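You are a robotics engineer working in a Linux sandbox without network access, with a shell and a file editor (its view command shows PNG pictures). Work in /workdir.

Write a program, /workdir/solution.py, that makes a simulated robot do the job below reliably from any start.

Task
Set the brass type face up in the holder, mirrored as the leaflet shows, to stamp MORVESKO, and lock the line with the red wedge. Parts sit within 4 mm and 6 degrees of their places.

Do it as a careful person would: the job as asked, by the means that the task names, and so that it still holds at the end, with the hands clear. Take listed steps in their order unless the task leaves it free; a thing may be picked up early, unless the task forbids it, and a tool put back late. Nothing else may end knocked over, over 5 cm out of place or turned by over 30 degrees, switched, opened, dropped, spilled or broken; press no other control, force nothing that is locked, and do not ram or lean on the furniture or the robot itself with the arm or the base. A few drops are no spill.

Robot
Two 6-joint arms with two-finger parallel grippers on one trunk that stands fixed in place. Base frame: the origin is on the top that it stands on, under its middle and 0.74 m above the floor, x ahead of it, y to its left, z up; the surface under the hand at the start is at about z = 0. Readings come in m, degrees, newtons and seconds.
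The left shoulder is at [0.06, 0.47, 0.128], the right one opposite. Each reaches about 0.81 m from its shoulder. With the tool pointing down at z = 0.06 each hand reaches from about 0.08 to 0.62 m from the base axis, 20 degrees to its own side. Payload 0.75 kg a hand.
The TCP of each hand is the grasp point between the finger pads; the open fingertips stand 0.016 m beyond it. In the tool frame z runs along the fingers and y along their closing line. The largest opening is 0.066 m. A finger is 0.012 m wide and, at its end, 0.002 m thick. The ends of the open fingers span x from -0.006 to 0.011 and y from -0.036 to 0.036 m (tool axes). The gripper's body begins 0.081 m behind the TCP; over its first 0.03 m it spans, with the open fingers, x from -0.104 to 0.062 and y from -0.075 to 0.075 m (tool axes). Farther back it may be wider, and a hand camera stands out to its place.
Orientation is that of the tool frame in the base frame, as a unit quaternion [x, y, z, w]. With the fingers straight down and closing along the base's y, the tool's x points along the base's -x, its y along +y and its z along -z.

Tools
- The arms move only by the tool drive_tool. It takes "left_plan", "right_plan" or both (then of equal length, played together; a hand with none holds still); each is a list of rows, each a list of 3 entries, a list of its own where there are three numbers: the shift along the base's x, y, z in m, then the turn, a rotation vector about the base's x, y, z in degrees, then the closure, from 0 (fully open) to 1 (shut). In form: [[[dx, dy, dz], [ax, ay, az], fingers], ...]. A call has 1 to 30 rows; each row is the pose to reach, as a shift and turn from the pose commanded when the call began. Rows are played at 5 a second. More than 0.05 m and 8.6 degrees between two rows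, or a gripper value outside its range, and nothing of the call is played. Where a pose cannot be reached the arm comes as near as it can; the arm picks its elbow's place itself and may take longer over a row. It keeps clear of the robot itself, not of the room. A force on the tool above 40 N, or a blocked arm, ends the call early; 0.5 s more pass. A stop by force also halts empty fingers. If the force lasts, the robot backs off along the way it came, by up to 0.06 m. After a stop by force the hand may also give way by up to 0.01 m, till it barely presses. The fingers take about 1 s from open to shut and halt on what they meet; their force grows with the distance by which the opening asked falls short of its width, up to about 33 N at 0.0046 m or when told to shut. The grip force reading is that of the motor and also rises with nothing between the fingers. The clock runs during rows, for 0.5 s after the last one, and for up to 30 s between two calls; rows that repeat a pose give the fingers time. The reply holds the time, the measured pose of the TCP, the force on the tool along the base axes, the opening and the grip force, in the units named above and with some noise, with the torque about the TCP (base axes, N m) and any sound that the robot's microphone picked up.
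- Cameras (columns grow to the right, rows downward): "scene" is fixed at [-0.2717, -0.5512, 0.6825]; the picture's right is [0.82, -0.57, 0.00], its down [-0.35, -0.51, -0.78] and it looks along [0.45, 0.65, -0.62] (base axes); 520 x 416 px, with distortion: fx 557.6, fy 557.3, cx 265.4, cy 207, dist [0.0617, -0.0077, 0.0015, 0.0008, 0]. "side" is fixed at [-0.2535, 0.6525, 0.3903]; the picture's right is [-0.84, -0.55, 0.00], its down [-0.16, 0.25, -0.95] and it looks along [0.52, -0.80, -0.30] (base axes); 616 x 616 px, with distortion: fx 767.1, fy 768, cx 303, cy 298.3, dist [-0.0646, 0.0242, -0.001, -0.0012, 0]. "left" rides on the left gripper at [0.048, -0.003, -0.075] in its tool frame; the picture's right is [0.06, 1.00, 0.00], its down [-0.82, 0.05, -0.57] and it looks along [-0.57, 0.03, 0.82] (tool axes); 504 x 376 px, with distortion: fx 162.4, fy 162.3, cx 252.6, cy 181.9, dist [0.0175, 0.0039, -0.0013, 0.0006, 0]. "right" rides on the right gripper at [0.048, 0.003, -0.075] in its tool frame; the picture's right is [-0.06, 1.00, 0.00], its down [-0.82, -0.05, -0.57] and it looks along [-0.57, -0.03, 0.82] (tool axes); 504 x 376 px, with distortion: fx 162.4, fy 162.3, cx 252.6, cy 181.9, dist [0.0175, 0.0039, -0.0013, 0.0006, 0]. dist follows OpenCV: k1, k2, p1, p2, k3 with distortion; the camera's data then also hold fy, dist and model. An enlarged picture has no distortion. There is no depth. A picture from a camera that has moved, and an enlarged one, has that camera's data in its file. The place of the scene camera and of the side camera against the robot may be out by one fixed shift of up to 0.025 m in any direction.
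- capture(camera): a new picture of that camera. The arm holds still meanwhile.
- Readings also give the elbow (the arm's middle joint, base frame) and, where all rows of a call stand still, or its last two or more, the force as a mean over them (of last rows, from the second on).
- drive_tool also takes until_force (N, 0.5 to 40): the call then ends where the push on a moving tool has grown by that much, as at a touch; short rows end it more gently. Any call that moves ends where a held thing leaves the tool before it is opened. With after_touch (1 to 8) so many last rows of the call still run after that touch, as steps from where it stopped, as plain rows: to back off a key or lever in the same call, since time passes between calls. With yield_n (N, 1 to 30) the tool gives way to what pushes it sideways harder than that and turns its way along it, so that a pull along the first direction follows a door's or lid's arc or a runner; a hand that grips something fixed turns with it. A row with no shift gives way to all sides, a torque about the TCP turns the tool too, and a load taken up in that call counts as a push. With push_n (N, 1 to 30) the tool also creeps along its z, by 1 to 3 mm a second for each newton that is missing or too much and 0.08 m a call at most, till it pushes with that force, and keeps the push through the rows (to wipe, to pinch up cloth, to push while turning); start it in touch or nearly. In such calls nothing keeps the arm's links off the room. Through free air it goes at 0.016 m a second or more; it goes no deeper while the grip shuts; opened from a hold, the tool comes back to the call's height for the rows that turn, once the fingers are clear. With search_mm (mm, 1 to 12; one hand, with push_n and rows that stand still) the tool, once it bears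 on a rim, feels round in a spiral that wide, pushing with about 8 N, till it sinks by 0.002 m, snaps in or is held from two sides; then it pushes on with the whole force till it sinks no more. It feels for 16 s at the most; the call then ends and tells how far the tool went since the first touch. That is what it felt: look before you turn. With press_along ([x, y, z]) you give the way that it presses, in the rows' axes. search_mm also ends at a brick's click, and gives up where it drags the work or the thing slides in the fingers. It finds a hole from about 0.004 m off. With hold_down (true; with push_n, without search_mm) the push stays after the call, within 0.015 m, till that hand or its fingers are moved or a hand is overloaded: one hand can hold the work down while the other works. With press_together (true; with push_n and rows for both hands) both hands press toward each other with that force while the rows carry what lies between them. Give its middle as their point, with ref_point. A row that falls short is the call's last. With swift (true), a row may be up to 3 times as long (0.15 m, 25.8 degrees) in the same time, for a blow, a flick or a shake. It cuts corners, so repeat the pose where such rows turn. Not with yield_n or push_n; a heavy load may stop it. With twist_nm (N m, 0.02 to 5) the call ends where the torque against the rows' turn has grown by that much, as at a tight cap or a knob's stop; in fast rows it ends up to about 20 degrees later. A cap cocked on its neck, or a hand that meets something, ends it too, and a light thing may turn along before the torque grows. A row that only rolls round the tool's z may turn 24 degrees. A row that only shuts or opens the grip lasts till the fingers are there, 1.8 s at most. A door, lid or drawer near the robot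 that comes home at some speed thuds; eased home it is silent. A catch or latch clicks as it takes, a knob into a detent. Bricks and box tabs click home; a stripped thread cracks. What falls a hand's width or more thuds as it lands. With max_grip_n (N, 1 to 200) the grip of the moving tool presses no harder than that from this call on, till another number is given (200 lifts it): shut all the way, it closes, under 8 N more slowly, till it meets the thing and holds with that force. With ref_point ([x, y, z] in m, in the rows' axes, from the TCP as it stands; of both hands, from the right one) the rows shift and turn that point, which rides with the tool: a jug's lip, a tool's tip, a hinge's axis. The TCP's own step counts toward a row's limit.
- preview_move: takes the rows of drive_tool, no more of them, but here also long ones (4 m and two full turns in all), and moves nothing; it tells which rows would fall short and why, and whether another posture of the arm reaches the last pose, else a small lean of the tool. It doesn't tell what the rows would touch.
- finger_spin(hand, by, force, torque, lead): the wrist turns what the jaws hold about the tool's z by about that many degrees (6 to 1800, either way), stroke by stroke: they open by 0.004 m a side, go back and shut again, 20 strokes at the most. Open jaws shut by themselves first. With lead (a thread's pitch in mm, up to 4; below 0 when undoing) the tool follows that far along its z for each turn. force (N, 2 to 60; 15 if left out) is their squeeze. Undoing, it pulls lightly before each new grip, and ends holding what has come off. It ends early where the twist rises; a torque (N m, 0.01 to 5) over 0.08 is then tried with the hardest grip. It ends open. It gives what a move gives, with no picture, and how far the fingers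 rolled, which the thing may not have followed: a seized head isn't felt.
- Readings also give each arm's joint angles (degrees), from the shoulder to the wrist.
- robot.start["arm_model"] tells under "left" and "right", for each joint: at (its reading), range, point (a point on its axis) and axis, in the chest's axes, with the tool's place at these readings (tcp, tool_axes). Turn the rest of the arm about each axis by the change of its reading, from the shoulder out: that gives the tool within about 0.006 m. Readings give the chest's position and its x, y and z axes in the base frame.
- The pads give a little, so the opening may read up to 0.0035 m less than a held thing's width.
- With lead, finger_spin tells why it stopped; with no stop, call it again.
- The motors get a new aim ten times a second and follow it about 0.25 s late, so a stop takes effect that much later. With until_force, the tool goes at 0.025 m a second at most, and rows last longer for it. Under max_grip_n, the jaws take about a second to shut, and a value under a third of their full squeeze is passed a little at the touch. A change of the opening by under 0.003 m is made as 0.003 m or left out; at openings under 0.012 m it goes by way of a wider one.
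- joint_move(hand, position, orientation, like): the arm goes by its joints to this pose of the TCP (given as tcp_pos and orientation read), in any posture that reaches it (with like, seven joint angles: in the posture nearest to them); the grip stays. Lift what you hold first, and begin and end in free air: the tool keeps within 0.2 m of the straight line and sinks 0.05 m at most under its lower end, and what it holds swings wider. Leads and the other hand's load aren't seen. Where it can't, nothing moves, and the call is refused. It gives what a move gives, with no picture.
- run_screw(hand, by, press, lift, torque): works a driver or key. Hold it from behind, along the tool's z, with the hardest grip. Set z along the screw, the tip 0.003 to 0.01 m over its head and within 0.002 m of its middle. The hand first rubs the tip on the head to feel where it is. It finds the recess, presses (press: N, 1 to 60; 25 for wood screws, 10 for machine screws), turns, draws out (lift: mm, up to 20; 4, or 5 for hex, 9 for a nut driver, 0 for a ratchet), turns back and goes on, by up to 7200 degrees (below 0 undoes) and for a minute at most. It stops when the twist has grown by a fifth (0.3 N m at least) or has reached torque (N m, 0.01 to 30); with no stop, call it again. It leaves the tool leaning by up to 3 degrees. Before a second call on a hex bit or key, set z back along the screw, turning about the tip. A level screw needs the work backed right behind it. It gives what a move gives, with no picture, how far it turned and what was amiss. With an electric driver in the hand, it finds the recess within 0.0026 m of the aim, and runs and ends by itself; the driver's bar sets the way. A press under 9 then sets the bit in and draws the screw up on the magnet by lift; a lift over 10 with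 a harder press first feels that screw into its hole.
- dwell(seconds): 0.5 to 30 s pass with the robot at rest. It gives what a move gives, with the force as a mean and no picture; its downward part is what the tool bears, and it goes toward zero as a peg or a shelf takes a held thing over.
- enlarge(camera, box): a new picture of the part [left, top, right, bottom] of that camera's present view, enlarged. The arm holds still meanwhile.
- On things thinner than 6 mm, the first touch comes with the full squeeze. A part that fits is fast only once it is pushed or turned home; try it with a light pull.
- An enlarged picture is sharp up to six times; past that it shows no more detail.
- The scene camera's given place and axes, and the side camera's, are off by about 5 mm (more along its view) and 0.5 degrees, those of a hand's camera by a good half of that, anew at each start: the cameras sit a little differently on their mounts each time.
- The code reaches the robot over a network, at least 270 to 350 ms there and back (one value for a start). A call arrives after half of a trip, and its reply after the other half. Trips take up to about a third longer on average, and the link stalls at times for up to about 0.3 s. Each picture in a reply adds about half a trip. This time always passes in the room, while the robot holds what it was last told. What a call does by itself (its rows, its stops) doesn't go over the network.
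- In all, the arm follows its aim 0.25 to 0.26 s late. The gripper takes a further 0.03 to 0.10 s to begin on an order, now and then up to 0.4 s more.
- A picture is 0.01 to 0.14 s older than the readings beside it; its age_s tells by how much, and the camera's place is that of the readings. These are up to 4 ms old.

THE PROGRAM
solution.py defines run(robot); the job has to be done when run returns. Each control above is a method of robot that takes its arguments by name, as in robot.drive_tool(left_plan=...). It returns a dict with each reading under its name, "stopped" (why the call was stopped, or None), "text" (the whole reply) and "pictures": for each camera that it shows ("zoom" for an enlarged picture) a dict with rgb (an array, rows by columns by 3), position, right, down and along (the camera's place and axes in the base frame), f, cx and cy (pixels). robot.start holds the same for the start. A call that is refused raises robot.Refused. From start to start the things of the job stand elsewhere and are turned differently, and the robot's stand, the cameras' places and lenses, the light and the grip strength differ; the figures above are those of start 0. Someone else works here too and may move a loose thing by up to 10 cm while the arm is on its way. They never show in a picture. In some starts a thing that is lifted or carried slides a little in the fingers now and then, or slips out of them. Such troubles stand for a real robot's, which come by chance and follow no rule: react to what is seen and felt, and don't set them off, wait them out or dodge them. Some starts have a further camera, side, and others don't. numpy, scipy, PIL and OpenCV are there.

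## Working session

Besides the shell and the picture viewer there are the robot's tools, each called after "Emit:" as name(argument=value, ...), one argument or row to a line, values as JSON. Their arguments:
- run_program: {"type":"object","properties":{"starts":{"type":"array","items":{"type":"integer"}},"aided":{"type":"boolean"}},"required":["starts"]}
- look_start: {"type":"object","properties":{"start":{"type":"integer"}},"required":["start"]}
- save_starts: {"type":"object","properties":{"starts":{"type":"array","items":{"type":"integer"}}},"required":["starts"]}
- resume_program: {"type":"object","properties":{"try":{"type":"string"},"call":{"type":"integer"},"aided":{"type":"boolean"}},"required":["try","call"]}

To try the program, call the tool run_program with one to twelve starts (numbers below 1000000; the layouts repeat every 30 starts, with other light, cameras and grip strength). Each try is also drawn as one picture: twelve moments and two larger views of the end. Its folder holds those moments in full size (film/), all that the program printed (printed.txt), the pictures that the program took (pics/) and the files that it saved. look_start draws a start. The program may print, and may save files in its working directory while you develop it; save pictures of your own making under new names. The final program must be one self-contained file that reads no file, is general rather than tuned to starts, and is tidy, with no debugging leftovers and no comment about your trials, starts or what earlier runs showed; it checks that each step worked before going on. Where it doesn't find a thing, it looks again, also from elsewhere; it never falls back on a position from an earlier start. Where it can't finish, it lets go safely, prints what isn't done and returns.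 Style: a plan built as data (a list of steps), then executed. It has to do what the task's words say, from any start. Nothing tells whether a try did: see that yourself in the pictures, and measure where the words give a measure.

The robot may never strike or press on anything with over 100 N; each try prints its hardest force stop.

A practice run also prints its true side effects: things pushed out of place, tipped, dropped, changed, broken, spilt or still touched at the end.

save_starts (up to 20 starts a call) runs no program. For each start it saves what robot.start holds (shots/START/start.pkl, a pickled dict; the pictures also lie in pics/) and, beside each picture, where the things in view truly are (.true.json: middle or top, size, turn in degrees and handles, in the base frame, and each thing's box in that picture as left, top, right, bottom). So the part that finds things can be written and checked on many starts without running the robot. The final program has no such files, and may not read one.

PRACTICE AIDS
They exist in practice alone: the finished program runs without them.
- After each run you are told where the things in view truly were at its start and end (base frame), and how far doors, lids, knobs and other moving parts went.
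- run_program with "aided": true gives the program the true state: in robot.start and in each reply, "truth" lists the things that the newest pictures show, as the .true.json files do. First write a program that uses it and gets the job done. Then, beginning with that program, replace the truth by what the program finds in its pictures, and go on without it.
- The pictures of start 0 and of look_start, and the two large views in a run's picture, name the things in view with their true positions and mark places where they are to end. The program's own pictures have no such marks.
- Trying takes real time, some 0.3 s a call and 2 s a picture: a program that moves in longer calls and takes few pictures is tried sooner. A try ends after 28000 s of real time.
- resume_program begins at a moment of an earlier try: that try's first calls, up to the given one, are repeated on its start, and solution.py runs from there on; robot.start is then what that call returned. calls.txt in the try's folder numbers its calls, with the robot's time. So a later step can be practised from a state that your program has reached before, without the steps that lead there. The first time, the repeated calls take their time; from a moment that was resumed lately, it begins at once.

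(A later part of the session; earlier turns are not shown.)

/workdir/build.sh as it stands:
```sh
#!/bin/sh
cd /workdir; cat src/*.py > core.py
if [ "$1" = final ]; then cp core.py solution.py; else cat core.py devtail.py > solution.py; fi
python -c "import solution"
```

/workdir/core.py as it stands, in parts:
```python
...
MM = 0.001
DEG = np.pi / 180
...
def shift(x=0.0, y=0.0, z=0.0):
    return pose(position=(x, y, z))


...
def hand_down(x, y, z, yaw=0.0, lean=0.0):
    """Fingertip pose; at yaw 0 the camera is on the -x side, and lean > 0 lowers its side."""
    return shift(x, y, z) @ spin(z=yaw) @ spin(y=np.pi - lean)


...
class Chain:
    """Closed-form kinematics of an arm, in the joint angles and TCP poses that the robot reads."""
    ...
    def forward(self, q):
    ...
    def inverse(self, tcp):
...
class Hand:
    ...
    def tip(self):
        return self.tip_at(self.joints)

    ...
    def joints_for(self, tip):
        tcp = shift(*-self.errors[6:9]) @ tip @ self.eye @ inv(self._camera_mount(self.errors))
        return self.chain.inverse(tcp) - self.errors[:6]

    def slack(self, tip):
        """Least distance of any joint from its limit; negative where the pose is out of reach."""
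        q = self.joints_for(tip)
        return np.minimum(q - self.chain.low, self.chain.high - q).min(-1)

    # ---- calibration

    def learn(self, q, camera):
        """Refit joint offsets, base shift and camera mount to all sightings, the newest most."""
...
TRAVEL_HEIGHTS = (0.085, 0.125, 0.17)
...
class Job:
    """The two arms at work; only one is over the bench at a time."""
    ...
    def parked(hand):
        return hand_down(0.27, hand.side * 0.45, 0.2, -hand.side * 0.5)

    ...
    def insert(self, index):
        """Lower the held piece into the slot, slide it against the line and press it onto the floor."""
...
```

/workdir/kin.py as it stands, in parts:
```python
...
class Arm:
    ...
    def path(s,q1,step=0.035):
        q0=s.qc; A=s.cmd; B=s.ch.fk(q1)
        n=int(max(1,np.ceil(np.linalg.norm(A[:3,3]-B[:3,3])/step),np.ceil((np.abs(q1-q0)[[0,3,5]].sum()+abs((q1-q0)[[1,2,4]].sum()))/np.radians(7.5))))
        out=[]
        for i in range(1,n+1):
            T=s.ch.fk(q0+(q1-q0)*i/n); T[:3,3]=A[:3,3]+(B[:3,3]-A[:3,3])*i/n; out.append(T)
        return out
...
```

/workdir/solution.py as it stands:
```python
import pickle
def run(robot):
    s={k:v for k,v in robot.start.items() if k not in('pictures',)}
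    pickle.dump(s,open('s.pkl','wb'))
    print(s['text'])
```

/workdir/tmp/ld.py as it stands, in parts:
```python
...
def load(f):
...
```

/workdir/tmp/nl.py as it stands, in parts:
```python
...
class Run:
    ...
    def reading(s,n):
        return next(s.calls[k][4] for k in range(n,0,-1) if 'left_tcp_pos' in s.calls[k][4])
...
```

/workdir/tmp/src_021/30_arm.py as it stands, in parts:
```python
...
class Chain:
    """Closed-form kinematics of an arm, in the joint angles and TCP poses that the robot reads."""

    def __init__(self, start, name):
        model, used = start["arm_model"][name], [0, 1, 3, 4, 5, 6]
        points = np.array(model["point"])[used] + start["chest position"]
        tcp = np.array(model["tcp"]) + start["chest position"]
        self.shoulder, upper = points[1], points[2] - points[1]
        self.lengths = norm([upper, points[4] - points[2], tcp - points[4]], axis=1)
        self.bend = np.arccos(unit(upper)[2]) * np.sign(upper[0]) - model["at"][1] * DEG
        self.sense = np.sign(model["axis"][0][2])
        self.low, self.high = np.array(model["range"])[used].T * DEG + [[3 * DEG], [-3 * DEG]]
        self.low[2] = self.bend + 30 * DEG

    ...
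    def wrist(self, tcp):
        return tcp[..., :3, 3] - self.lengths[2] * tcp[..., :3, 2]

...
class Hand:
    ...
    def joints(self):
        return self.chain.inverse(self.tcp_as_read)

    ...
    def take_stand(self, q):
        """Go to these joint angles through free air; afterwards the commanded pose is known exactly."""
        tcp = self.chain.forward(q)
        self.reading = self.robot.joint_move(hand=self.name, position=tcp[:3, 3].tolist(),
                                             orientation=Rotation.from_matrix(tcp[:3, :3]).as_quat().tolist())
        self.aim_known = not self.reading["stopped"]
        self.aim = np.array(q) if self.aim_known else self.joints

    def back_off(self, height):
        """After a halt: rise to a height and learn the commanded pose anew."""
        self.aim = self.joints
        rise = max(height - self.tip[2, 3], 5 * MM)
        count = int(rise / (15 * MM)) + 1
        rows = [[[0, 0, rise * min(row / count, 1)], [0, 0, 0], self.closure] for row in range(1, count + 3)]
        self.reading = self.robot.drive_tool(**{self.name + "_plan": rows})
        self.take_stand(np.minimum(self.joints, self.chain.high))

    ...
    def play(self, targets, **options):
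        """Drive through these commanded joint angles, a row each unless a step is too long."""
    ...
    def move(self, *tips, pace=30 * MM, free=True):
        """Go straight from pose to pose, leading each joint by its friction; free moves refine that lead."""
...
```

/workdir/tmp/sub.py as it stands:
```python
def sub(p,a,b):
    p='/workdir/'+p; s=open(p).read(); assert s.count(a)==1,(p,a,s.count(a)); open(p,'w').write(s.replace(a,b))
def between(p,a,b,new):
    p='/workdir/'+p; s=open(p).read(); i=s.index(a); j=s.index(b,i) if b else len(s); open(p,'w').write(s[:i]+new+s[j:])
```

```bash
cd /workdir && cp tmp/final_021.py solution.py && python - <<'E'
import pickle,glob,numpy as np
allq=[]
for f in sorted(glob.glob('runs/0[12]*/notes.pkl')):
    try: N=pickle.load(open(f,'rb'))['notes']
    except Exception as e: continue
    q=np.array([n[4][h+'_joint angles'] for n in N if n[0]=='call' and 'left_joint angles' in n[4] for h in('left','right')])
    if len(q)==0: continue
    allq.append(q)
    if q[:,5].min()<35: print(f,'pitch min',q[:,5].min(),'roll4',np.abs(q[:,4]).max(),'roll6',np.abs(q[:,6]).max(), (q[:,5]<20).sum())
q=np.vstack(allq); print(len(allq),np.percentile(q,[0,0.1,1,50,99,99.9,100],axis=0).round(0))
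print(pickle.load(open('runs/024_start70/s.pkl','rb')).keys())
E
grep -n "take_stand\|back_off\|chain.low\|chain.high\|self.low" src/*.py
```

```text
runs/013_start16/notes.pkl pitch min 32.6 roll4 30.4 roll6 171.0 0
runs/013_start2/notes.pkl pitch min 34.4 roll4 66.6 roll6 164.6 0
runs/013_start24/notes.pkl pitch min 25.3 roll4 81.5 roll6 164.1 0
runs/013_start30/notes.pkl pitch min 34.7 roll4 66.7 roll6 166.3 0
runs/013_start7/notes.pkl pitch min 10.4 roll4 64.4 roll6 165.1 10
runs/013_start8/notes.pkl pitch min 12.2 roll4 139.9 roll6 157.5 10
runs/014_start1/notes.pkl pitch min 4.7 roll4 132.1 roll6 167.9 9
runs/014_start11/notes.pkl pitch min 30.5 roll4 74.3 roll6 164.3 0
runs/014_start13/notes.pkl pitch min 25.4 roll4 89.6 roll6 159.2 0
runs/014_start19/notes.pkl pitch min 17.6 roll4 114.3 roll6 166.1 8
runs/014_start22/notes.pkl pitch min 9.1 roll4 119.7 roll6 166.9 12
runs/014_start7/notes.pkl pitch min 16.5 roll4 139.3 roll6 159.7 18
runs/015_start21/notes.pkl pitch min 12.2 roll4 87.3 roll6 166.7 13
runs/015_start22/notes.pkl pitch min 30.4 roll4 78.7 roll6 166.1 0
runs/015_start25/notes.pkl pitch min 22.3 roll4 112.1 roll6 159.9 0
runs/015_start26/notes.pkl pitch min 13.9 roll4 99.0 roll6 162.4 7
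runs/015_start27/notes.pkl pitch min 2.8 roll4 173.2 roll6 175.0 10
runs/015_start29/notes.pkl pitch min 28.8 roll4 74.9 roll6 166.7 0
runs/015_start3/notes.pkl pitch min 14.4 roll4 81.3 roll6 163.1 19
runs/015_start5/notes.pkl pitch min 14.1 roll4 90.0 roll6 170.7 9
runs/016_start0/notes.pkl pitch min 24.4 roll4 102.3 roll6 167.8 0
runs/016_start12/notes.pkl pitch min 19.4 roll4 113.7 roll6 160.2 3
runs/016_start18/notes.pkl pitch min 22.0 roll4 70.8 roll6 165.3 0
runs/016_start32/notes.pkl pitch min 10.7 roll4 116.7 roll6 166.5 22
runs/016_start36/notes.pkl pitch min 17.2 roll4 74.7 roll6 167.1 4
runs/016_start39/notes.pkl pitch min 29.5 roll4 100.0 roll6 166.8 0
runs/016_start4/notes.pkl pitch min 32.0 roll4 38.6 roll6 163.8 0
runs/017_start44/notes.pkl pitch min 7.2 roll4 133.6 roll6 168.4 12
runs/017_start48/notes.pkl pitch min 27.0 roll4 56.9 roll6 160.0 0
runs/017_start50/notes.pkl pitch min 18.1 roll4 107.0 roll6 167.4 3
runs/017_start54/notes.pkl pitch min 11.3 roll4 121.0 roll6 170.1 24
runs/019_start56/notes.pkl pitch min 34.5 roll4 65.8 roll6 158.8 0
runs/019_start59/notes.pkl pitch min 29.9 roll4 80.7 roll6 167.2 0
runs/019_start60/notes.pkl pitch min 34.3 roll4 14.7 roll6 168.0 0
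runs/019_start61/notes.pkl pitch min 20.9 roll4 92.3 roll6 168.0 0
runs/019_start62/notes.pkl pitch min 16.9 roll4 119.3 roll6 166.1 9
runs/020_start49/notes.pkl pitch min 17.6 roll4 113.2 roll6 167.9 9
runs/020_start54/notes.pkl pitch min 25.7 roll4 79.2 roll6 168.0 0
runs/022_start70/notes.pkl pitch min 32.2 roll4 77.2 roll6 166.7 0
67 [[ -29.  -41.    0.   34. -173.    3. -171.]
 [ -17.  -32.    0.   43.  -87.   13. -166.]
 [   2.  -31.    0.   49.  -16.   31. -154.]
 [   9.  -25.    0.  117.    0.   88.  -22.]
 [  75.   46.    0.  140.   58.   92.  165.]
 [  76.   49.    0.  153.   92.  106.  168.]
 [  76.   55.    0.  160.  134.  116.  175.]]
dict_keys(['stopped', 'text', 't', 'left_tcp_pos', 'left_orientation', 'left_force', 'left_ft_torque', 'left_gripper_width', 'left_gripper_force', 'left_joint angles', 'left_elbow', 'left hand out of reach, approached as far as the arm can', 'right_tcp_pos', 'right_orientation', 'right_force', 'right_ft_torque', 'right_gripper_width', 'right_gripper_force', 'right_joint angles', 'right_elbow', "left joints allow a turn about the tool's z of", 'chest position', 'chest axes', 'arm_model'])
src/30_arm.py:18:        self.low, self.high = np.array(model["range"])[used].T * DEG + [[3 * DEG], [-3 * DEG]]
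src/30_arm.py:19:        self.low[2] = self.bend + 30 * DEG
src/30_arm.py:111:        return np.minimum(q - self.chain.low, self.chain.high - q).min(-1)
src/30_arm.py:159:    def take_stand(self, q):
src/30_arm.py:167:    def back_off(self, height):
src/30_arm.py:174:        self.take_stand(np.minimum(self.joints, self.chain.high))
src/30_arm.py:195:        self.chain.high[0] = free - 0.75 * DEG
src/30_arm.py:211:        for target in np.minimum(targets, self.chain.high + (0.25 * DEG, 1, 1, 1, 1, 1)):
src/70_job.py:358:            hand.back_off(TRAVEL_HEIGHTS[0])
src/70_job.py:383:            hand.take_stand(hand.joints_for(self.parked(hand)))
src/70_job.py:544:            hand.back_off(TRAVEL_HEIGHTS[0])
```

```bash
cd /workdir && python - <<'E'
import sys; sys.path.insert(0,'tmp')
from sub import sub
p='src/30_arm.py'
sub(p,'''    """Closed-form kinematics of an arm, in the joint angles and TCP poses that the robot reads."""
''','''    """Closed-form kinematics of an arm, in the joint angles and TCP poses that the robot reads.

    The limits keep elbow and wrist bent: near straight, small moves of the tool take large ones of the joints.
    """
''')
sub(p,'''        self.low[2] = self.bend + 30 * DEG
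''','''        self.low[2], self.low[4] = self.bend + 30 * DEG, 15 * DEG
''')
sub(p,'''                                             orientation=Rotation.from_matrix(tcp[:3, :3]).as_quat().tolist())
''','''                                             orientation=Rotation.from_matrix(tcp[:3, :3]).as_quat().tolist(),
                                             like=np.insert(q / DEG, 2, 0).tolist())
''')
sub(p,'''        self.aim = np.array(q) if self.aim_known else self.joints
''','''        self.aim = q if self.aim_known else self.joints
''')
sub(p,'''        """After a halt: rise to a height and learn the commanded pose anew."""
        self.aim = self.joints
''','''        """After a halt: rise and learn the commanded pose anew; a straight or flipped wrist is bent higher up."""
        self.aim = self.joints
        if self.reading[self.name + "_joint angles"][5] * DEG < self.chain.low[4]:
            height += 60 * MM
''')
sub(p,'''        self.take_stand(np.minimum(self.joints, self.chain.high))
''','''        q = np.minimum(self.joints, self.chain.high)
        self.take_stand(np.append(q[:3], np.maximum(q, self.chain.low)[3:]))
''')
E
./build.sh final && cat >> solution.py <<'E'


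def run(robot):
    class R:
        Refused = robot.Refused
        start = dict(robot.start)
        def __getattr__(s, n):
            def g(**k):
                o = getattr(robot, n)(**k)
                if n in ('joint_move', 'drive_tool'):
                    print(n, o['left_tcp_pos'], o['left_joint angles'], o['stopped'], [l for l in o['text'].split('\n') if 'reach' in l])
                return o
            return g
    r = R()
    r.start['pictures'] = {n: robot.capture(camera=n)['pictures'][n] for n in ('left', 'right')}
    job = Job(r); hand = job.hands[0]; hand.closure = 1.0
    hand.back_off(TRAVEL_HEIGHTS[0])
    print('model', hand.joints / DEG)
    hand.move(hand_down(0.3, 0.15, 0.1, -1.0))
    hand.move(job.parked(hand))
E
```

```text
(no output)
```

Emit:
resume_program(
  try="021_start70",
  call=221,
)

```text
start 70: the program crashed; ended at 361 s after 4 calls; force stops 0; side effects: type m is still touched; picture: runs/025_start70/film.png
truly, at the start (base frame, m): brass type middle [0.184, 0.113, 0.01], turned -116.0 degrees; brass type middle [0.261, 0.26, 0.024], turned -96.0 degrees; brass type middle [0.385, -0.261, 0.024], turned 158.0 degrees; brass type middle [0.418, -0.314, 0.024], turned -83.0 degrees; brass type middle [0.359, 0.044, 0.024], turned -102.0 degrees; brass type middle [0.357, -0.343, 0.024], turned -143.0 degrees; brass type middle [0.421, -0.121, 0.024], turned 128.0 degrees; brass type middle [0.357, -0.207, 0.024], turned 61.0 degrees; locking wedge middle [0.412, -0.382, 0.022], turned 74.0 degrees; foil type holder middle [0.324, -0.078, 0.024], turned -90.0 degrees; spare type middle [0.268, 0.114, 0.024], turned -90.0 degrees; foil type board middle [0.326, -0.078, 0.01], turned -90.0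 degrees; spare type middle [0.338, 0.166, 0.024], turned -90.0 degrees; spare type middle [0.268, -0.218, 0.024], turned -90.0 degrees; foil type leaflet middle [0.574, -0.111, 0.133], turned -87.0 degrees
truly, at the end (base frame, m): brass type middle [0.349, -0.013, 0.073], turned -58.0 degrees; brass type middle [0.261, 0.26, 0.024], turned -96.0 degrees; brass type middle [0.385, -0.261, 0.024], turned 158.0 degrees; brass type middle [0.418, -0.314, 0.024], turned -83.0 degrees; brass type middle [0.359, 0.044, 0.024], turned -102.0 degrees; brass type middle [0.357, -0.343, 0.024], turned -143.0 degrees; brass type middle [0.421, -0.121, 0.024], turned 128.0 degrees; brass type middle [0.357, -0.207, 0.024], turned 61.0 degrees; locking wedge middle [0.412, -0.382, 0.022], turned 74.0 degrees; foil type board middle [0.326, -0.078, 0.01], turned -90.0 degrees; foil type holder middle [0.324, -0.078, 0.024], turned -90.0 degrees; spare type middle [0.268, 0.114, 0.024], turned -90.0 degrees; spare type middle [0.338, 0.166, 0.024], turned -90.0 degrees; spare type middle [0.268, -0.218, 0.024], turned -90.0 degrees; foil type leaflet middle [0.574, -0.111, 0.133], turned -87.0 degrees
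drive_tool [0.3415, -0.0161, 0.0885] [60.3, 21.1, 0.0, 100.8, 174.4, -12.2, -176.3] None ['left hand out of reach, approached as far as the arm can: row 2 (row 2: joint 4, 6 at its end (1 is at the shoulder); short by 0.004 m and 0.0 degrees)']
Traceback (most recent call last):
  File "solution.py", line 2121, in run
    hand.back_off(TRAVEL_HEIGHTS[0])
    ~~~~~~~~~~~~~^^^^^^^^^^^^^^^^^^^
  File "solution.py", line 595, in back_off
    self.take_stand(np.append(q[:3], np.maximum(q, self.chain.low)[3:]))
    ~~~~~~~~~~~~~~~^^^^^^^^^^^^^^^^^^^^^^^^^^^^^^^^^^^^^^^^^^^^^^^^^^^^^
  File "solution.py", line 579, in take_stand
    self.reading = self.robot.joint_move(hand=self.name, position=tcp[:3, 3].tolist(),
                   ~~~~~~~~~~~~~~~~~~~~~^^^^^^^^^^^^^^^^^^^^^^^^^^^^^^^^^^^^^^^^^^^^^^
  File "solution.py", line 2113, in g
    o = getattr(robot, n)(**k)
Refused: it found no way there; nothing moved
```

Emit:
resume_program(
  try="021_start70",
  call=214,
)

```text
start 70: the program crashed; ended at 350 s after 4 calls; force stops 0; side effects: type m is still touched; picture: runs/026_start70/film.png
truly, at the start (base frame, m): brass type middle [0.184, 0.113, 0.01], turned -116.0 degrees; brass type middle [0.261, 0.26, 0.024], turned -96.0 degrees; brass type middle [0.385, -0.261, 0.024], turned 158.0 degrees; brass type middle [0.418, -0.314, 0.024], turned -83.0 degrees; brass type middle [0.359, 0.044, 0.024], turned -102.0 degrees; brass type middle [0.357, -0.343, 0.024], turned -143.0 degrees; brass type middle [0.421, -0.121, 0.024], turned 128.0 degrees; brass type middle [0.357, -0.207, 0.024], turned 61.0 degrees; locking wedge middle [0.412, -0.382, 0.022], turned 74.0 degrees; foil type holder middle [0.324, -0.078, 0.024], turned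 -90.0 degrees; spare type middle [0.268, 0.114, 0.024], turned -90.0 degrees; foil type board middle [0.326, -0.078, 0.01], turned -90.0 degrees; spare type middle [0.338, 0.166, 0.024], turned -90.0 degrees; spare type middle [0.268, -0.218, 0.024], turned -90.0 degrees; foil type leaflet middle [0.574, -0.111, 0.133], turned -87.0 degrees
truly, at the end (base frame, m): brass type middle [0.359, -0.019, 0.045], turned -58.0 degrees; brass type middle [0.261, 0.26, 0.024], turned -96.0 degrees; brass type middle [0.385, -0.261, 0.024], turned 158.0 degrees; brass type middle [0.418, -0.314, 0.024], turned -83.0 degrees; brass type middle [0.359, 0.044, 0.024], turned -102.0 degrees; brass type middle [0.357, -0.343, 0.024], turned -143.0 degrees; brass type middle [0.421, -0.121, 0.024], turned 128.0 degrees; brass type middle [0.357, -0.207, 0.024], turned 61.0 degrees; locking wedge middle [0.412, -0.382, 0.022], turned 74.0 degrees; foil type board middle [0.326, -0.078, 0.01], turned -90.0 degrees; foil type holder middle [0.324, -0.078, 0.024], turned -90.0 degrees; spare type middle [0.268, 0.114, 0.024], turned -90.0 degrees; spare type middle [0.338, 0.166, 0.024], turned -90.0 degrees; spare type middle [0.268, -0.218, 0.024], turned -90.0 degrees; foil type leaflet middle [0.574, -0.111, 0.133], turned -87.0 degrees
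drive_tool [0.3448, -0.0235, 0.0585] [60.0, 25.3, 0.0, 103.8, 121.9, -0.2, -124.7] None ['left hand out of reach, approached as far as the arm can: row 2 (row 2: joint 6 at its end (1 is at the shoulder); short by 0.009 m and 0.0 degrees)']
Traceback (most recent call last):
  File "solution.py", line 2121, in run
    hand.back_off(TRAVEL_HEIGHTS[0])
    ~~~~~~~~~~~~~^^^^^^^^^^^^^^^^^^^
  File "solution.py", line 595, in back_off
    self.take_stand(np.append(q[:3], np.maximum(q, self.chain.low)[3:]))
    ~~~~~~~~~~~~~~~^^^^^^^^^^^^^^^^^^^^^^^^^^^^^^^^^^^^^^^^^^^^^^^^^^^^^
  File "solution.py", line 579, in take_stand
    self.reading = self.robot.joint_move(hand=self.name, position=tcp[:3, 3].tolist(),
                   ~~~~~~~~~~~~~~~~~~~~~^^^^^^^^^^^^^^^^^^^^^^^^^^^^^^^^^^^^^^^^^^^^^^
  File "solution.py", line 2113, in g
    o = getattr(robot, n)(**k)
Refused: it found no way there; nothing moved
```

```bash
cd /workdir && python - <<'E'
import sys; sys.path.insert(0,'tmp')
from sub import sub
p='src/30_arm.py'
sub(p,'''        """After a halt: rise and learn the commanded pose anew; a straight or flipped wrist is bent higher up."""
        self.aim = self.joints
        if self.reading[self.name + "_joint angles"][5] * DEG < self.chain.low[4]:
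            height += 60 * MM
''','''        """After a halt: rise and learn the commanded pose anew; a straight or flipped wrist is bent higher up."""
        self.aim = self.joints
''')
sub(p,'''        q = np.minimum(self.joints, self.chain.high)
        self.take_stand(np.append(q[:3], np.maximum(q, self.chain.low)[3:]))
''','''        q = self.joints
        if self.reading[self.name + "_joint angles"][5] * DEG < self.chain.low[4] - 5 * DEG:
            q = self.joints_for(shift(z=height + 60 * MM - self.tip[2, 3]) @ self.tip)
            q[3:] = 0, 45 * DEG, np.clip(np.angle(np.exp(1j * (q[3] + q[5]))), -2.5, 2.5)
        self.take_stand(np.minimum(q, self.chain.high))
''')
E
./build.sh final && cat > tmp/probe_flip.py <<'E'


def run(robot):
    class R:
        Refused = robot.Refused
        start = dict(robot.start)
        def __getattr__(s, n):
            def g(**k):
                if n == 'joint_move': print(k)
                o = getattr(robot, n)(**k)
                if n in ('joint_move', 'drive_tool'):
                    print(n, o['left_tcp_pos'], o['left_joint angles'], o['stopped'], [l for l in o['text'].split('\n') if 'reach' in l])
                return o
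            return g
    r = R()
    r.start['pictures'] = {n: robot.capture(camera=n)['pictures'][n] for n in ('left', 'right')}
    job = Job(r); hand = job.hands[0]; hand.closure = 1.0
    try:
        hand.back_off(TRAVEL_HEIGHTS[0])
        print('model', hand.joints / DEG)
        hand.move(hand_down(0.3, 0.15, 0.1, -1.0))
        hand.move(job.parked(hand))
    except Exception as e:
        print('ERR', e)
E
python - <<'E'
import pickle,numpy as np,core
from core import *
s=pickle.load(open('shots/0/start.pkl','rb'))
c=Chain(s,'left')
for real in ([60.3, 21.1, 100.8, 174.4, -12.2, -176.3],[60.0, 25.3, 103.8, 121.9, -0.2, -124.7]):
    t=c.forward(np.array(real)*DEG)
    for up in (0.145,0.2):
        q=c.inverse(shift(z=up-t[2,3])@t); print(t[:3,3],q/DEG)
        for pitch in (20,30,45):
            q2=q.copy(); q2[3:]=0,pitch*DEG,np.angle(np.exp(1j*(q[3]+q[5]))); print('  ',pitch,c.forward(q2)[:3,3].round(3))
E
```

```text
[ 0.34180987 -0.01592773  0.08901963] [60.3        16.29087054 96.32196702 -3.23101911 21.46168815  1.23310855]
   20 [ 0.34  -0.021  0.149]
   30 [0.327 0.001 0.125]
   45 [0.305 0.041 0.099]
[ 0.34180987 -0.01592773  0.08901963] [60.3        13.10309649 89.95589912 -2.29436797 31.0047946   0.19253113]
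   20 [ 0.35  -0.039  0.23 ]
   30 [ 0.339 -0.02   0.202]
   45 [0.319 0.015 0.169]
[ 0.3452171  -0.02299995  0.05825093] [60.         16.6630396  98.38240102 -0.69404065 14.1612445  -2.12689194]
   20 [ 0.338 -0.011  0.13 ]
   30 [0.325 0.012 0.108]
   45 [0.301 0.052 0.084]
[ 0.3452171  -0.02299995  0.05825093] [60.         13.06991458 92.48197266 -0.42319967 23.65437513 -2.41219883]
   20 [ 0.349 -0.03   0.21 ]
   30 [ 0.337 -0.01   0.184]
   45 [0.316 0.026 0.152]
```

```bash
cd /workdir && python - <<'E'
import sys; sys.path.insert(0,'tmp')
from sub import sub
p='src/30_arm.py'
sub(p,'''            q = self.joints_for(shift(z=height + 60 * MM - self.tip[2, 3]) @ self.tip)
            q[3:] = 0, 45 * DEG, np.clip(np.angle(np.exp(1j * (q[3] + q[5]))), -2.5, 2.5)
''','''            upright = hand_down(*self.chain.wrist(self.tcp_as_read)[:2], height + 60 * MM)
            q = np.append(self.joints_for(upright)[:5], 0)
''')
E
./build.sh final && cat tmp/probe_flip.py >> solution.py
```

```text
(no output)
```

Emit:
resume_program(
  try="021_start70",
  call=221,
)

```text
start 70: the program ran to its end; ended at 361 s after 4 calls; force stops 0; side effects: type m is still touched; picture: runs/027_start70/film.png
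truly, at the start (base frame, m): brass type middle [0.184, 0.113, 0.01], turned -116.0 degrees; brass type middle [0.261, 0.26, 0.024], turned -96.0 degrees; brass type middle [0.385, -0.261, 0.024], turned 158.0 degrees; brass type middle [0.418, -0.314, 0.024], turned -83.0 degrees; brass type middle [0.359, 0.044, 0.024], turned -102.0 degrees; brass type middle [0.357, -0.343, 0.024], turned -143.0 degrees; brass type middle [0.421, -0.121, 0.024], turned 128.0 degrees; brass type middle [0.357, -0.207, 0.024], turned 61.0 degrees; locking wedge middle [0.412, -0.382, 0.022], turned 74.0 degrees; foil type holder middle [0.324, -0.078, 0.024], turned -90.0 degrees; spare type middle [0.268, 0.114, 0.024], turned -90.0 degrees; foil type board middle [0.326, -0.078, 0.01], turned -90.0 degrees; spare type middle [0.338, 0.166, 0.024], turned -90.0 degrees; spare type middle [0.268, -0.218, 0.024], turned -90.0 degrees; foil type leaflet middle [0.574, -0.111, 0.133], turned -87.0 degrees
truly, at the end (base frame, m): brass type middle [0.35, -0.012, 0.065], turned -58.0 degrees; brass type middle [0.261, 0.26, 0.024], turned -96.0 degrees; brass type middle [0.385, -0.261, 0.024], turned 158.0 degrees; brass type middle [0.418, -0.314, 0.024], turned -83.0 degrees; brass type middle [0.359, 0.044, 0.024], turned -102.0 degrees; brass type middle [0.357, -0.343, 0.024], turned -143.0 degrees; brass type middle [0.421, -0.121, 0.024], turned 128.0 degrees; brass type middle [0.357, -0.207, 0.024], turned 61.0 degrees; locking wedge middle [0.412, -0.382, 0.022], turned 74.0 degrees; foil type board middle [0.326, -0.078, 0.01], turned -90.0 degrees; foil type holder middle [0.324, -0.078, 0.024], turned -90.0 degrees; spare type middle [0.268, 0.114, 0.024], turned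 -90.0 degrees; spare type middle [0.338, 0.166, 0.024], turned -90.0 degrees; spare type middle [0.268, -0.218, 0.024], turned -90.0 degrees; foil type leaflet middle [0.574, -0.111, 0.133], turned -87.0 degrees
drive_tool [0.3412, -0.0156, 0.0805] [60.3, 21.8, 0.0, 101.9, 173.6, -10.0, -175.6] None []
{'hand': 'left', 'position': [0.26903887119092373, 0.10832445974054578, 0.16099999999999995], 'orientation': [0.4996938462309247, 0.8662020896066603, 0.0, 1.2826186896957218e-16], 'like': [59.95949419176333, 12.181310737177267, 0.0, 87.04997524066029, -8.010623714913546e-15, 80.76871402216243, 0.0]}
ERR it found no way there; nothing moved
```

Emit:
resume_program(
  try="021_start70",
  call=214,
)

```text
start 70: the program ran to its end; ended at 350 s after 4 calls; force stops 0; side effects: type m is still touched; picture: runs/028_start70/film.png
truly, at the start (base frame, m): brass type middle [0.184, 0.113, 0.01], turned -116.0 degrees; brass type middle [0.261, 0.26, 0.024], turned -96.0 degrees; brass type middle [0.385, -0.261, 0.024], turned 158.0 degrees; brass type middle [0.418, -0.314, 0.024], turned -83.0 degrees; brass type middle [0.359, 0.044, 0.024], turned -102.0 degrees; brass type middle [0.357, -0.343, 0.024], turned -143.0 degrees; brass type middle [0.421, -0.121, 0.024], turned 128.0 degrees; brass type middle [0.357, -0.207, 0.024], turned 61.0 degrees; locking wedge middle [0.412, -0.382, 0.022], turned 74.0 degrees; foil type holder middle [0.324, -0.078, 0.024], turned -90.0 degrees; spare type middle [0.268, 0.114, 0.024], turned -90.0 degrees; foil type board middle [0.326, -0.078, 0.01], turned -90.0 degrees; spare type middle [0.338, 0.166, 0.024], turned -90.0 degrees; spare type middle [0.268, -0.218, 0.024], turned -90.0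 degrees; foil type leaflet middle [0.574, -0.111, 0.133], turned -87.0 degrees
truly, at the end (base frame, m): brass type middle [0.359, -0.019, 0.045], turned -58.0 degrees; brass type middle [0.261, 0.26, 0.024], turned -96.0 degrees; brass type middle [0.385, -0.261, 0.024], turned 158.0 degrees; brass type middle [0.418, -0.314, 0.024], turned -83.0 degrees; brass type middle [0.359, 0.044, 0.024], turned -102.0 degrees; brass type middle [0.357, -0.343, 0.024], turned -143.0 degrees; brass type middle [0.421, -0.121, 0.024], turned 128.0 degrees; brass type middle [0.357, -0.207, 0.024], turned 61.0 degrees; locking wedge middle [0.412, -0.382, 0.022], turned 74.0 degrees; foil type board middle [0.326, -0.078, 0.01], turned -90.0 degrees; foil type holder middle [0.324, -0.078, 0.024], turned -90.0 degrees; spare type middle [0.268, 0.114, 0.024], turned -90.0 degrees; spare type middle [0.338, 0.166, 0.024], turned -90.0 degrees; spare type middle [0.268, -0.218, 0.024], turned -90.0 degrees; foil type leaflet middle [0.574, -0.111, 0.133], turned -87.0 degrees
drive_tool [0.3455, -0.0232, 0.0593] [59.9, 25.2, 0.0, 103.9, 122.1, 0.0, -124.9] None ['left hand out of reach, approached as far as the arm can: row 2 (row 2: joint 6 at its end (1 is at the shoulder); short by 0.007 m and 0.0 degrees)']
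{'hand': 'left', 'position': [0.27065237620348614, 0.11110177564878398, 0.16100000000000006], 'orientation': [0.49678918449346254, 0.8678712497659549, 8.326672684688675e-17, 1.388877552598447e-16], 'like': [59.57560107942531, 11.879021761525857, 0.0, 87.47555065402305, -1.3028393737876074e-14, 80.6454275844511, 0.0]}
ERR it found no way there; nothing moved
```

```bash
cd /workdir && ./build.sh final && cat >> solution.py <<'E'


def run(robot):
    c = Chain(robot.start, 'left')
    def show(o): print('   ', o['left_tcp_pos'], o['left_joint angles'], o['stopped'], [l for l in o['text'].split('\n') if 'reach' in l])
    def jm(q, like):
        t = c.forward(np.array(q) * DEG)
        k = dict(like=np.insert(np.array(q, float), 2, 0).tolist()) if like else {}
        try:
            o = robot.joint_move(hand='left', position=t[:3, 3].tolist(), orientation=Rotation.from_matrix(t[:3, :3]).as_quat().tolist(), **k)
            print('ok', q, like); show(o); return o
        except robot.Refused as e:
            print('refused', q, like, e)
    real = np.delete(robot.start['left_joint angles'], 2)
    jm(list(real), True)
    for q in (list(real + (0, -10, -5, -10, 0, 10)), [60, 12, 87, 0, 80, 0], [60, 0, 87, 0, 80, 0], [20, 0, 100, 0, 80, 0]):
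        for like in (True, False):
            if jm(q, like): break
E
```

```text
(no output)
```

Emit:
resume_program(
  try="021_start70",
  call=221,
)

```text
start 70: the program ran to its end; ended at 363 s after 8 calls; force stops 0; side effects: type m is still touched; picture: runs/029_start70/film.png
truly, at the start (base frame, m): brass type middle [0.184, 0.113, 0.01], turned -116.0 degrees; brass type middle [0.261, 0.26, 0.024], turned -96.0 degrees; brass type middle [0.385, -0.261, 0.024], turned 158.0 degrees; brass type middle [0.418, -0.314, 0.024], turned -83.0 degrees; brass type middle [0.359, 0.044, 0.024], turned -102.0 degrees; brass type middle [0.357, -0.343, 0.024], turned -143.0 degrees; brass type middle [0.421, -0.121, 0.024], turned 128.0 degrees; brass type middle [0.357, -0.207, 0.024], turned 61.0 degrees; locking wedge middle [0.412, -0.382, 0.022], turned 74.0 degrees; foil type holder middle [0.324, -0.078, 0.024], turned -90.0 degrees; spare type middle [0.268, 0.114, 0.024], turned -90.0 degrees; foil type board middle [0.326, -0.078, 0.01], turned -90.0 degrees; spare type middle [0.338, 0.166, 0.024], turned -90.0 degrees; spare type middle [0.268, -0.218, 0.024], turned -90.0 degrees; foil type leaflet middle [0.574, -0.111, 0.133], turned -87.0 degrees
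truly, at the end (base frame, m): brass type middle [0.369, -0.03, 0.184], turned -57.0 degrees; brass type middle [0.261, 0.26, 0.024], turned -96.0 degrees; brass type middle [0.385, -0.261, 0.024], turned 158.0 degrees; brass type middle [0.418, -0.314, 0.024], turned -83.0 degrees; brass type middle [0.359, 0.044, 0.024], turned -102.0 degrees; brass type middle [0.357, -0.343, 0.024], turned -143.0 degrees; brass type middle [0.421, -0.121, 0.024], turned 128.0 degrees; brass type middle [0.357, -0.207, 0.024], turned 61.0 degrees; locking wedge middle [0.412, -0.382, 0.022], turned 74.0 degrees; foil type holder middle [0.324, -0.078, 0.024], turned -90.0 degrees; foil type board middle [0.326, -0.078, 0.01], turned -90.0 degrees; spare type middle [0.268, 0.114, 0.024], turned -90.0 degrees; foil type leaflet middle [0.574, -0.111, 0.133], turned -87.0 degrees; spare type middle [0.338, 0.166, 0.024], turned -90.0 degrees; spare type middle [0.268, -0.218, 0.024], turned -90.0 degrees
ok [np.float64(60.2), np.float64(21.8), np.float64(101.9), np.float64(173.2), np.float64(-8.1), np.float64(-175.3)] True
    [0.3432, -0.0178, 0.0807] [60.2, 22.1, 0.0, 102.0, 173.0, -8.2, -175.0] None []
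ok [np.float64(60.2), np.float64(11.8), np.float64(96.9), np.float64(163.2), np.float64(-8.1), np.float64(-165.3)] True
    [0.3562, -0.0305, 0.1974] [60.2, 13.7, 0.0, 97.8, 164.4, -8.5, -166.1] None []
refused [60, 12, 87, 0, 80, 0] True it found no way there; nothing moved
refused [60, 12, 87, 0, 80, 0] False it found no way there; nothing moved
refused [60, 0, 87, 0, 80, 0] True it found no way there; nothing moved
refused [60, 0, 87, 0, 80, 0] False it found no way there; nothing moved
refused [20, 0, 100, 0, 80, 0] True it found no way there; nothing moved
refused [20, 0, 100, 0, 80, 0] False it found no way there; nothing moved
```

```bash
cd /workdir && python - <<'E'
import sys; sys.path.insert(0,'tmp')
from sub import sub
p='src/30_arm.py'
sub(p,'''        self.low[2], self.low[4] = self.bend + 30 * DEG, 15 * DEG
''','''        self.low[2:5], self.high[3] = (self.bend + 30 * DEG, -120 * DEG, 15 * DEG), 120 * DEG
''')
sub(p,'''        """After a halt: rise and learn the commanded pose anew; a straight or flipped wrist is bent higher up."""
        self.aim = self.joints
''','''        """After a halt: rise to a height and learn the commanded pose anew."""
        read = np.delete(self.reading[self.name + "_joint angles"], 2) * DEG
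        if read[4] < self.chain.low[4] - 6 * DEG:
            return self._unwind(read)
        self.aim = self.joints
''')
sub(p,'''        q = self.joints
        if self.reading[self.name + "_joint angles"][5] * DEG < self.chain.low[4] - 5 * DEG:
            upright = hand_down(*self.chain.wrist(self.tcp_as_read)[:2], height + 60 * MM)
            q = np.append(self.joints_for(upright)[:5], 0)
        self.take_stand(np.minimum(q, self.chain.high))
''','''        self.take_stand(np.minimum(self.joints, self.chain.high))

    def _unwind(self, q):
        """Lift the arm at the shoulder, and bend a wrist that has come straight or flipped over."""
        q = np.append(q[:3] - (0, 10 * DEG, 5 * DEG), np.clip(q[3:], -165 * DEG, 165 * DEG))
        self.take_stand(q)
        bent, level = np.array([*q[:4], 25 * DEG, q[5]]), np.array([*q[:3], 0, 25 * DEG, 0])
        self.play([*np.linspace(q, bent, 8), *np.linspace(bent, level, 20)])
''')
E
sed -n 160,190p src/30_arm.py
./build.sh final && cat tmp/probe_flip.py >> solution.py
```

```text
    # ---- motion

    def take_stand(self, q):
        """Go to these joint angles through free air; afterwards the commanded pose is known exactly."""
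        tcp = self.chain.forward(q)
        self.reading = self.robot.joint_move(hand=self.name, position=tcp[:3, 3].tolist(),
                                             orientation=Rotation.from_matrix(tcp[:3, :3]).as_quat().tolist(),
                                             like=np.insert(q / DEG, 2, 0).tolist())
        self.aim_known = not self.reading["stopped"]
        self.aim = q if self.aim_known else self.joints

    def back_off(self, height):
        """After a halt: rise to a height and learn the commanded pose anew."""
        read = np.delete(self.reading[self.name + "_joint angles"], 2) * DEG
        if read[4] < self.chain.low[4] - 6 * DEG:
            return self._unwind(read)
        self.aim = self.joints
        rise = max(height - self.tip[2, 3], 5 * MM)
        count = int(rise / (15 * MM)) + 1
        rows = [[[0, 0, rise * min(row / count, 1)], [0, 0, 0], self.closure] for row in range(1, count + 3)]
        self.reading = self.robot.drive_tool(**{self.name + "_plan": rows})
        self.take_stand(np.minimum(self.joints, self.chain.high))

    def _unwind(self, q):
        """Lift the arm at the shoulder, and bend a wrist that has come straight or flipped over."""
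        q = np.append(q[:3] - (0, 10 * DEG, 5 * DEG), np.clip(q[3:], -165 * DEG, 165 * DEG))
        self.take_stand(q)
        bent, level = np.array([*q[:4], 25 * DEG, q[5]]), np.array([*q[:3], 0, 25 * DEG, 0])
        self.play([*np.linspace(q, bent, 8), *np.linspace(bent, level, 20)])

    def _rows(self, aims):
```

Emit:
resume_program(
  try="021_start70",
  call=221,
)

```text
start 70: the program ran to its end; ended at 375 s after 8 calls; force stops 0; side effects: type m is still touched; picture: runs/030_start70/film.png
truly, at the start (base frame, m): brass type middle [0.184, 0.113, 0.01], turned -116.0 degrees; brass type middle [0.261, 0.26, 0.024], turned -96.0 degrees; brass type middle [0.385, -0.261, 0.024], turned 158.0 degrees; brass type middle [0.418, -0.314, 0.024], turned -83.0 degrees; brass type middle [0.359, 0.044, 0.024], turned -102.0 degrees; brass type middle [0.357, -0.343, 0.024], turned -143.0 degrees; brass type middle [0.421, -0.121, 0.024], turned 128.0 degrees; brass type middle [0.357, -0.207, 0.024], turned 61.0 degrees; locking wedge middle [0.412, -0.382, 0.022], turned 74.0 degrees; foil type holder middle [0.324, -0.078, 0.024], turned -90.0 degrees; spare type middle [0.268, 0.114, 0.024], turned -90.0 degrees; foil type board middle [0.326, -0.078, 0.01], turned -90.0 degrees; spare type middle [0.338, 0.166, 0.024], turned -90.0 degrees; spare type middle [0.268, -0.218, 0.024], turned -90.0 degrees; foil type leaflet middle [0.574, -0.111, 0.133], turned -87.0 degrees
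truly, at the end (base frame, m): brass type middle [0.266, 0.446, 0.201], turned -30.0 degrees; brass type middle [0.261, 0.26, 0.024], turned -96.0 degrees; brass type middle [0.385, -0.261, 0.024], turned 158.0 degrees; brass type middle [0.418, -0.314, 0.024], turned -83.0 degrees; brass type middle [0.359, 0.044, 0.024], turned -102.0 degrees; brass type middle [0.357, -0.343, 0.024], turned -143.0 degrees; brass type middle [0.421, -0.121, 0.024], turned 128.0 degrees; brass type middle [0.357, -0.207, 0.024], turned 61.0 degrees; locking wedge middle [0.412, -0.382, 0.022], turned 74.0 degrees; spare type middle [0.268, -0.218, 0.024], turned -90.0 degrees; spare type middle [0.338, 0.166, 0.024], turned -90.0 degrees; spare type middle [0.268, 0.114, 0.024], turned -90.0 degrees; foil type holder middle [0.324, -0.078, 0.024], turned -90.0 degrees; foil type board middle [0.326, -0.078, 0.01], turned -90.0 degrees
{'hand': 'left', 'position': [0.35572461007658857, -0.031907802068281366, 0.2243353611027758], 'orientation': [0.41722949703082585, 0.7410023581676052, -0.2509144382011709, 0.4624683737291049], 'like': [60.20000000000001, 11.800000000000002, 0.0, 96.90000000000002, 165.0, -8.1, -165.0]}
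joint_move [0.3559, -0.0305, 0.1974] [60.2, 13.6, 0.0, 97.9, 163.8, -8.3, -163.5] None []
drive_tool [0.2804, -0.0776, 0.2525] [60.2, 13.5, 0.0, 97.5, 104.4, 24.7, -104.4] None []
drive_tool [0.2994, -0.0256, 0.1628] [60.3, 13.4, 0.0, 97.5, 26.4, 25.3, -26.2] None []
drive_tool [0.3296, -0.0049, 0.1548] [60.3, 13.4, 0.0, 97.5, 0.8, 25.3, -0.8] None []
model [60.23259779 13.41694632 97.52810978  1.11184818 25.2522662  -1.17522037]
drive_tool [0.3003, 0.1493, 0.1119] [53.2, 11.8, 0.0, 97.3, 0.0, 71.7, -4.1] None []
drive_tool [0.2716, 0.4481, 0.2166] [6.1, -28.3, 0.0, 119.0, -0.2, 88.5, -22.8] None []
```

Emit:
resume_program(
  try="021_start70",
  call=214,
)

```text
start 70: the program ran to its end; ended at 364 s after 7 calls; force stops 0; side effects: type m is still touched; picture: runs/031_start70/film.png
truly, at the start (base frame, m): brass type middle [0.184, 0.113, 0.01], turned -116.0 degrees; brass type middle [0.261, 0.26, 0.024], turned -96.0 degrees; brass type middle [0.385, -0.261, 0.024], turned 158.0 degrees; brass type middle [0.418, -0.314, 0.024], turned -83.0 degrees; brass type middle [0.359, 0.044, 0.024], turned -102.0 degrees; brass type middle [0.357, -0.343, 0.024], turned -143.0 degrees; brass type middle [0.421, -0.121, 0.024], turned 128.0 degrees; brass type middle [0.357, -0.207, 0.024], turned 61.0 degrees; locking wedge middle [0.412, -0.382, 0.022], turned 74.0 degrees; foil type holder middle [0.324, -0.078, 0.024], turned -90.0 degrees; spare type middle [0.268, 0.114, 0.024], turned -90.0 degrees; foil type board middle [0.326, -0.078, 0.01], turned -90.0 degrees; spare type middle [0.338, 0.166, 0.024], turned -90.0 degrees; spare type middle [0.268, -0.218, 0.024], turned -90.0 degrees; foil type leaflet middle [0.574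, -0.111, 0.133], turned -87.0 degrees
truly, at the end (base frame, m): brass type middle [0.267, 0.445, 0.204], turned -32.0 degrees; brass type middle [0.261, 0.26, 0.024], turned -96.0 degrees; brass type middle [0.385, -0.261, 0.024], turned 158.0 degrees; brass type middle [0.418, -0.314, 0.024], turned -83.0 degrees; brass type middle [0.359, 0.044, 0.024], turned -102.0 degrees; brass type middle [0.357, -0.343, 0.024], turned -143.0 degrees; brass type middle [0.421, -0.121, 0.024], turned 128.0 degrees; brass type middle [0.357, -0.207, 0.024], turned 61.0 degrees; locking wedge middle [0.412, -0.382, 0.022], turned 74.0 degrees; spare type middle [0.268, -0.218, 0.024], turned -90.0 degrees; spare type middle [0.338, 0.166, 0.024], turned -90.0 degrees; spare type middle [0.268, 0.114, 0.024], turned -90.0 degrees; foil type holder middle [0.324, -0.078, 0.024], turned -90.0 degrees; foil type board middle [0.326, -0.078, 0.01], turned -90.0 degrees
{'hand': 'left', 'position': [0.3590915770478176, -0.04501589273885931, 0.18199476949410112], 'orientation': [0.442576877975753, 0.7199690916161522, -0.25776104683040973, 0.4683262291774178], 'like': [59.60000000000001, 16.999999999999996, 0.0, 98.7, 114.2, 0.8, -117.3]}
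joint_move [0.3579, -0.0426, 0.1528] [59.6, 19.0, 0.0, 99.8, 127.0, 0.8, -130.2] None []
drive_tool [0.284, -0.0358, 0.1156] [59.6, 18.7, 0.0, 99.5, 48.0, 25.1, -49.4] None []
drive_tool [0.3305, 0.0063, 0.0919] [59.6, 18.7, 0.0, 99.4, 0.6, 25.0, -0.6] None []
model [59.64012615 18.67406558 99.48386504  0.5841438  25.00885658 -0.47655938]
drive_tool [0.302, 0.1494, 0.1148] [53.0, 11.3, 0.0, 97.4, -0.1, 71.3, -4.1] None []
drive_tool [0.2719, 0.4476, 0.2202] [6.1, -28.2, 0.0, 118.3, -0.1, 89.2, -23.0] None []
```

```bash
cd /workdir && python - <<'E'
import sys; sys.path.insert(0,'tmp')
from sub import sub
sub('src/30_arm.py',"q[:3] - (0, 10 * DEG, 5 * DEG)","q[:3] - (0, 13 * DEG, 5 * DEG)")
E
./build.sh final && md5sum solution.py && ls -t tmp/*.py | head -30; grep -l next_move tmp/*.py; cat tmp/nl.py
```

```text
33ca5c1b74bbc4da7a7e617523f211bc  solution.py
tmp/probe_flip.py
tmp/final_021.py
tmp/e7.py
tmp/e6.py
tmp/e5.py
tmp/t29.py
tmp/e4.py
tmp/t28.py
tmp/t27.py
tmp/t26.py
tmp/t25.py
tmp/probe_tail.py
tmp/t24.py
tmp/e3.py
tmp/e2.py
tmp/t23.py
tmp/e1.py
tmp/t22.py
tmp/t21.py
tmp/t20.py
tmp/t18.py
tmp/t19.py
tmp/sub.py
tmp/t17.py
tmp/mont.py
tmp/t16.py
tmp/t15.py
tmp/t14.py
tmp/t13.py
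tmp/t12.py
tmp/final_021.py
tmp/pl.py
import sys,pickle,json,glob,os
sys.path.insert(0,'/workdir')
import numpy as np, cv2
from core import *
np.set_printoptions(precision=2,suppress=True,linewidth=200)
class Run:
    def __init__(s,name):
        s.dir='/workdir/runs/'+name; d=pickle.load(open(s.dir+'/notes.pkl','rb')); s.__dict__.update(d)
        s.calls={n[1]:n for n in s.notes if n[0]=='call'}; s.views={n[1]:n for n in s.notes if n[0]=='view'}
        fs=sorted((x for x in glob.glob(s.dir+'/pics/*.png') if not os.path.basename(x).startswith('000')),key=lambda x:int(os.path.basename(x).split('_')[0]))
        ns=[n for n,c in s.calls.items() if c[2] in('capture','enlarge')]
        if len(fs)!=len(ns): print('pics',len(fs),'calls',len(ns))
        s.files=dict(zip(ns,fs))
    def reading(s,n):
        return next(s.calls[k][4] for k in range(n,0,-1) if 'left_tcp_pos' in s.calls[k][4])
    def pic(s,n):
        f=s.files.get(n)
        if not f: return None
        p=json.load(open(f[:-4]+'.json')); p['rgb']=cv2.imread(f)[...,::-1]; return p
    def view(s,n):
        _,n,hand,frame,measured,eye,gain,opening,stack,pieces,holder,held=s.views[n]
        v=View(s.pic(n)); v.rgb=v.rgb*gain.astype(np.float32); v.frame=frame; v.measured=measured; v.tip=frame@inv(eye)
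        for f in finger_points(opening): v.hide(carry(v.tip,f))
        v.hand,v.stack,v.pieces,v.holder,v.held,v.opening=hand,stack,pieces,holder,held,opening
        return v
def tcp(r,h):
    return pose(Rotation.from_quat(r[h+'_orientation']).as_matrix(),r[h+'_tcp_pos'])
```

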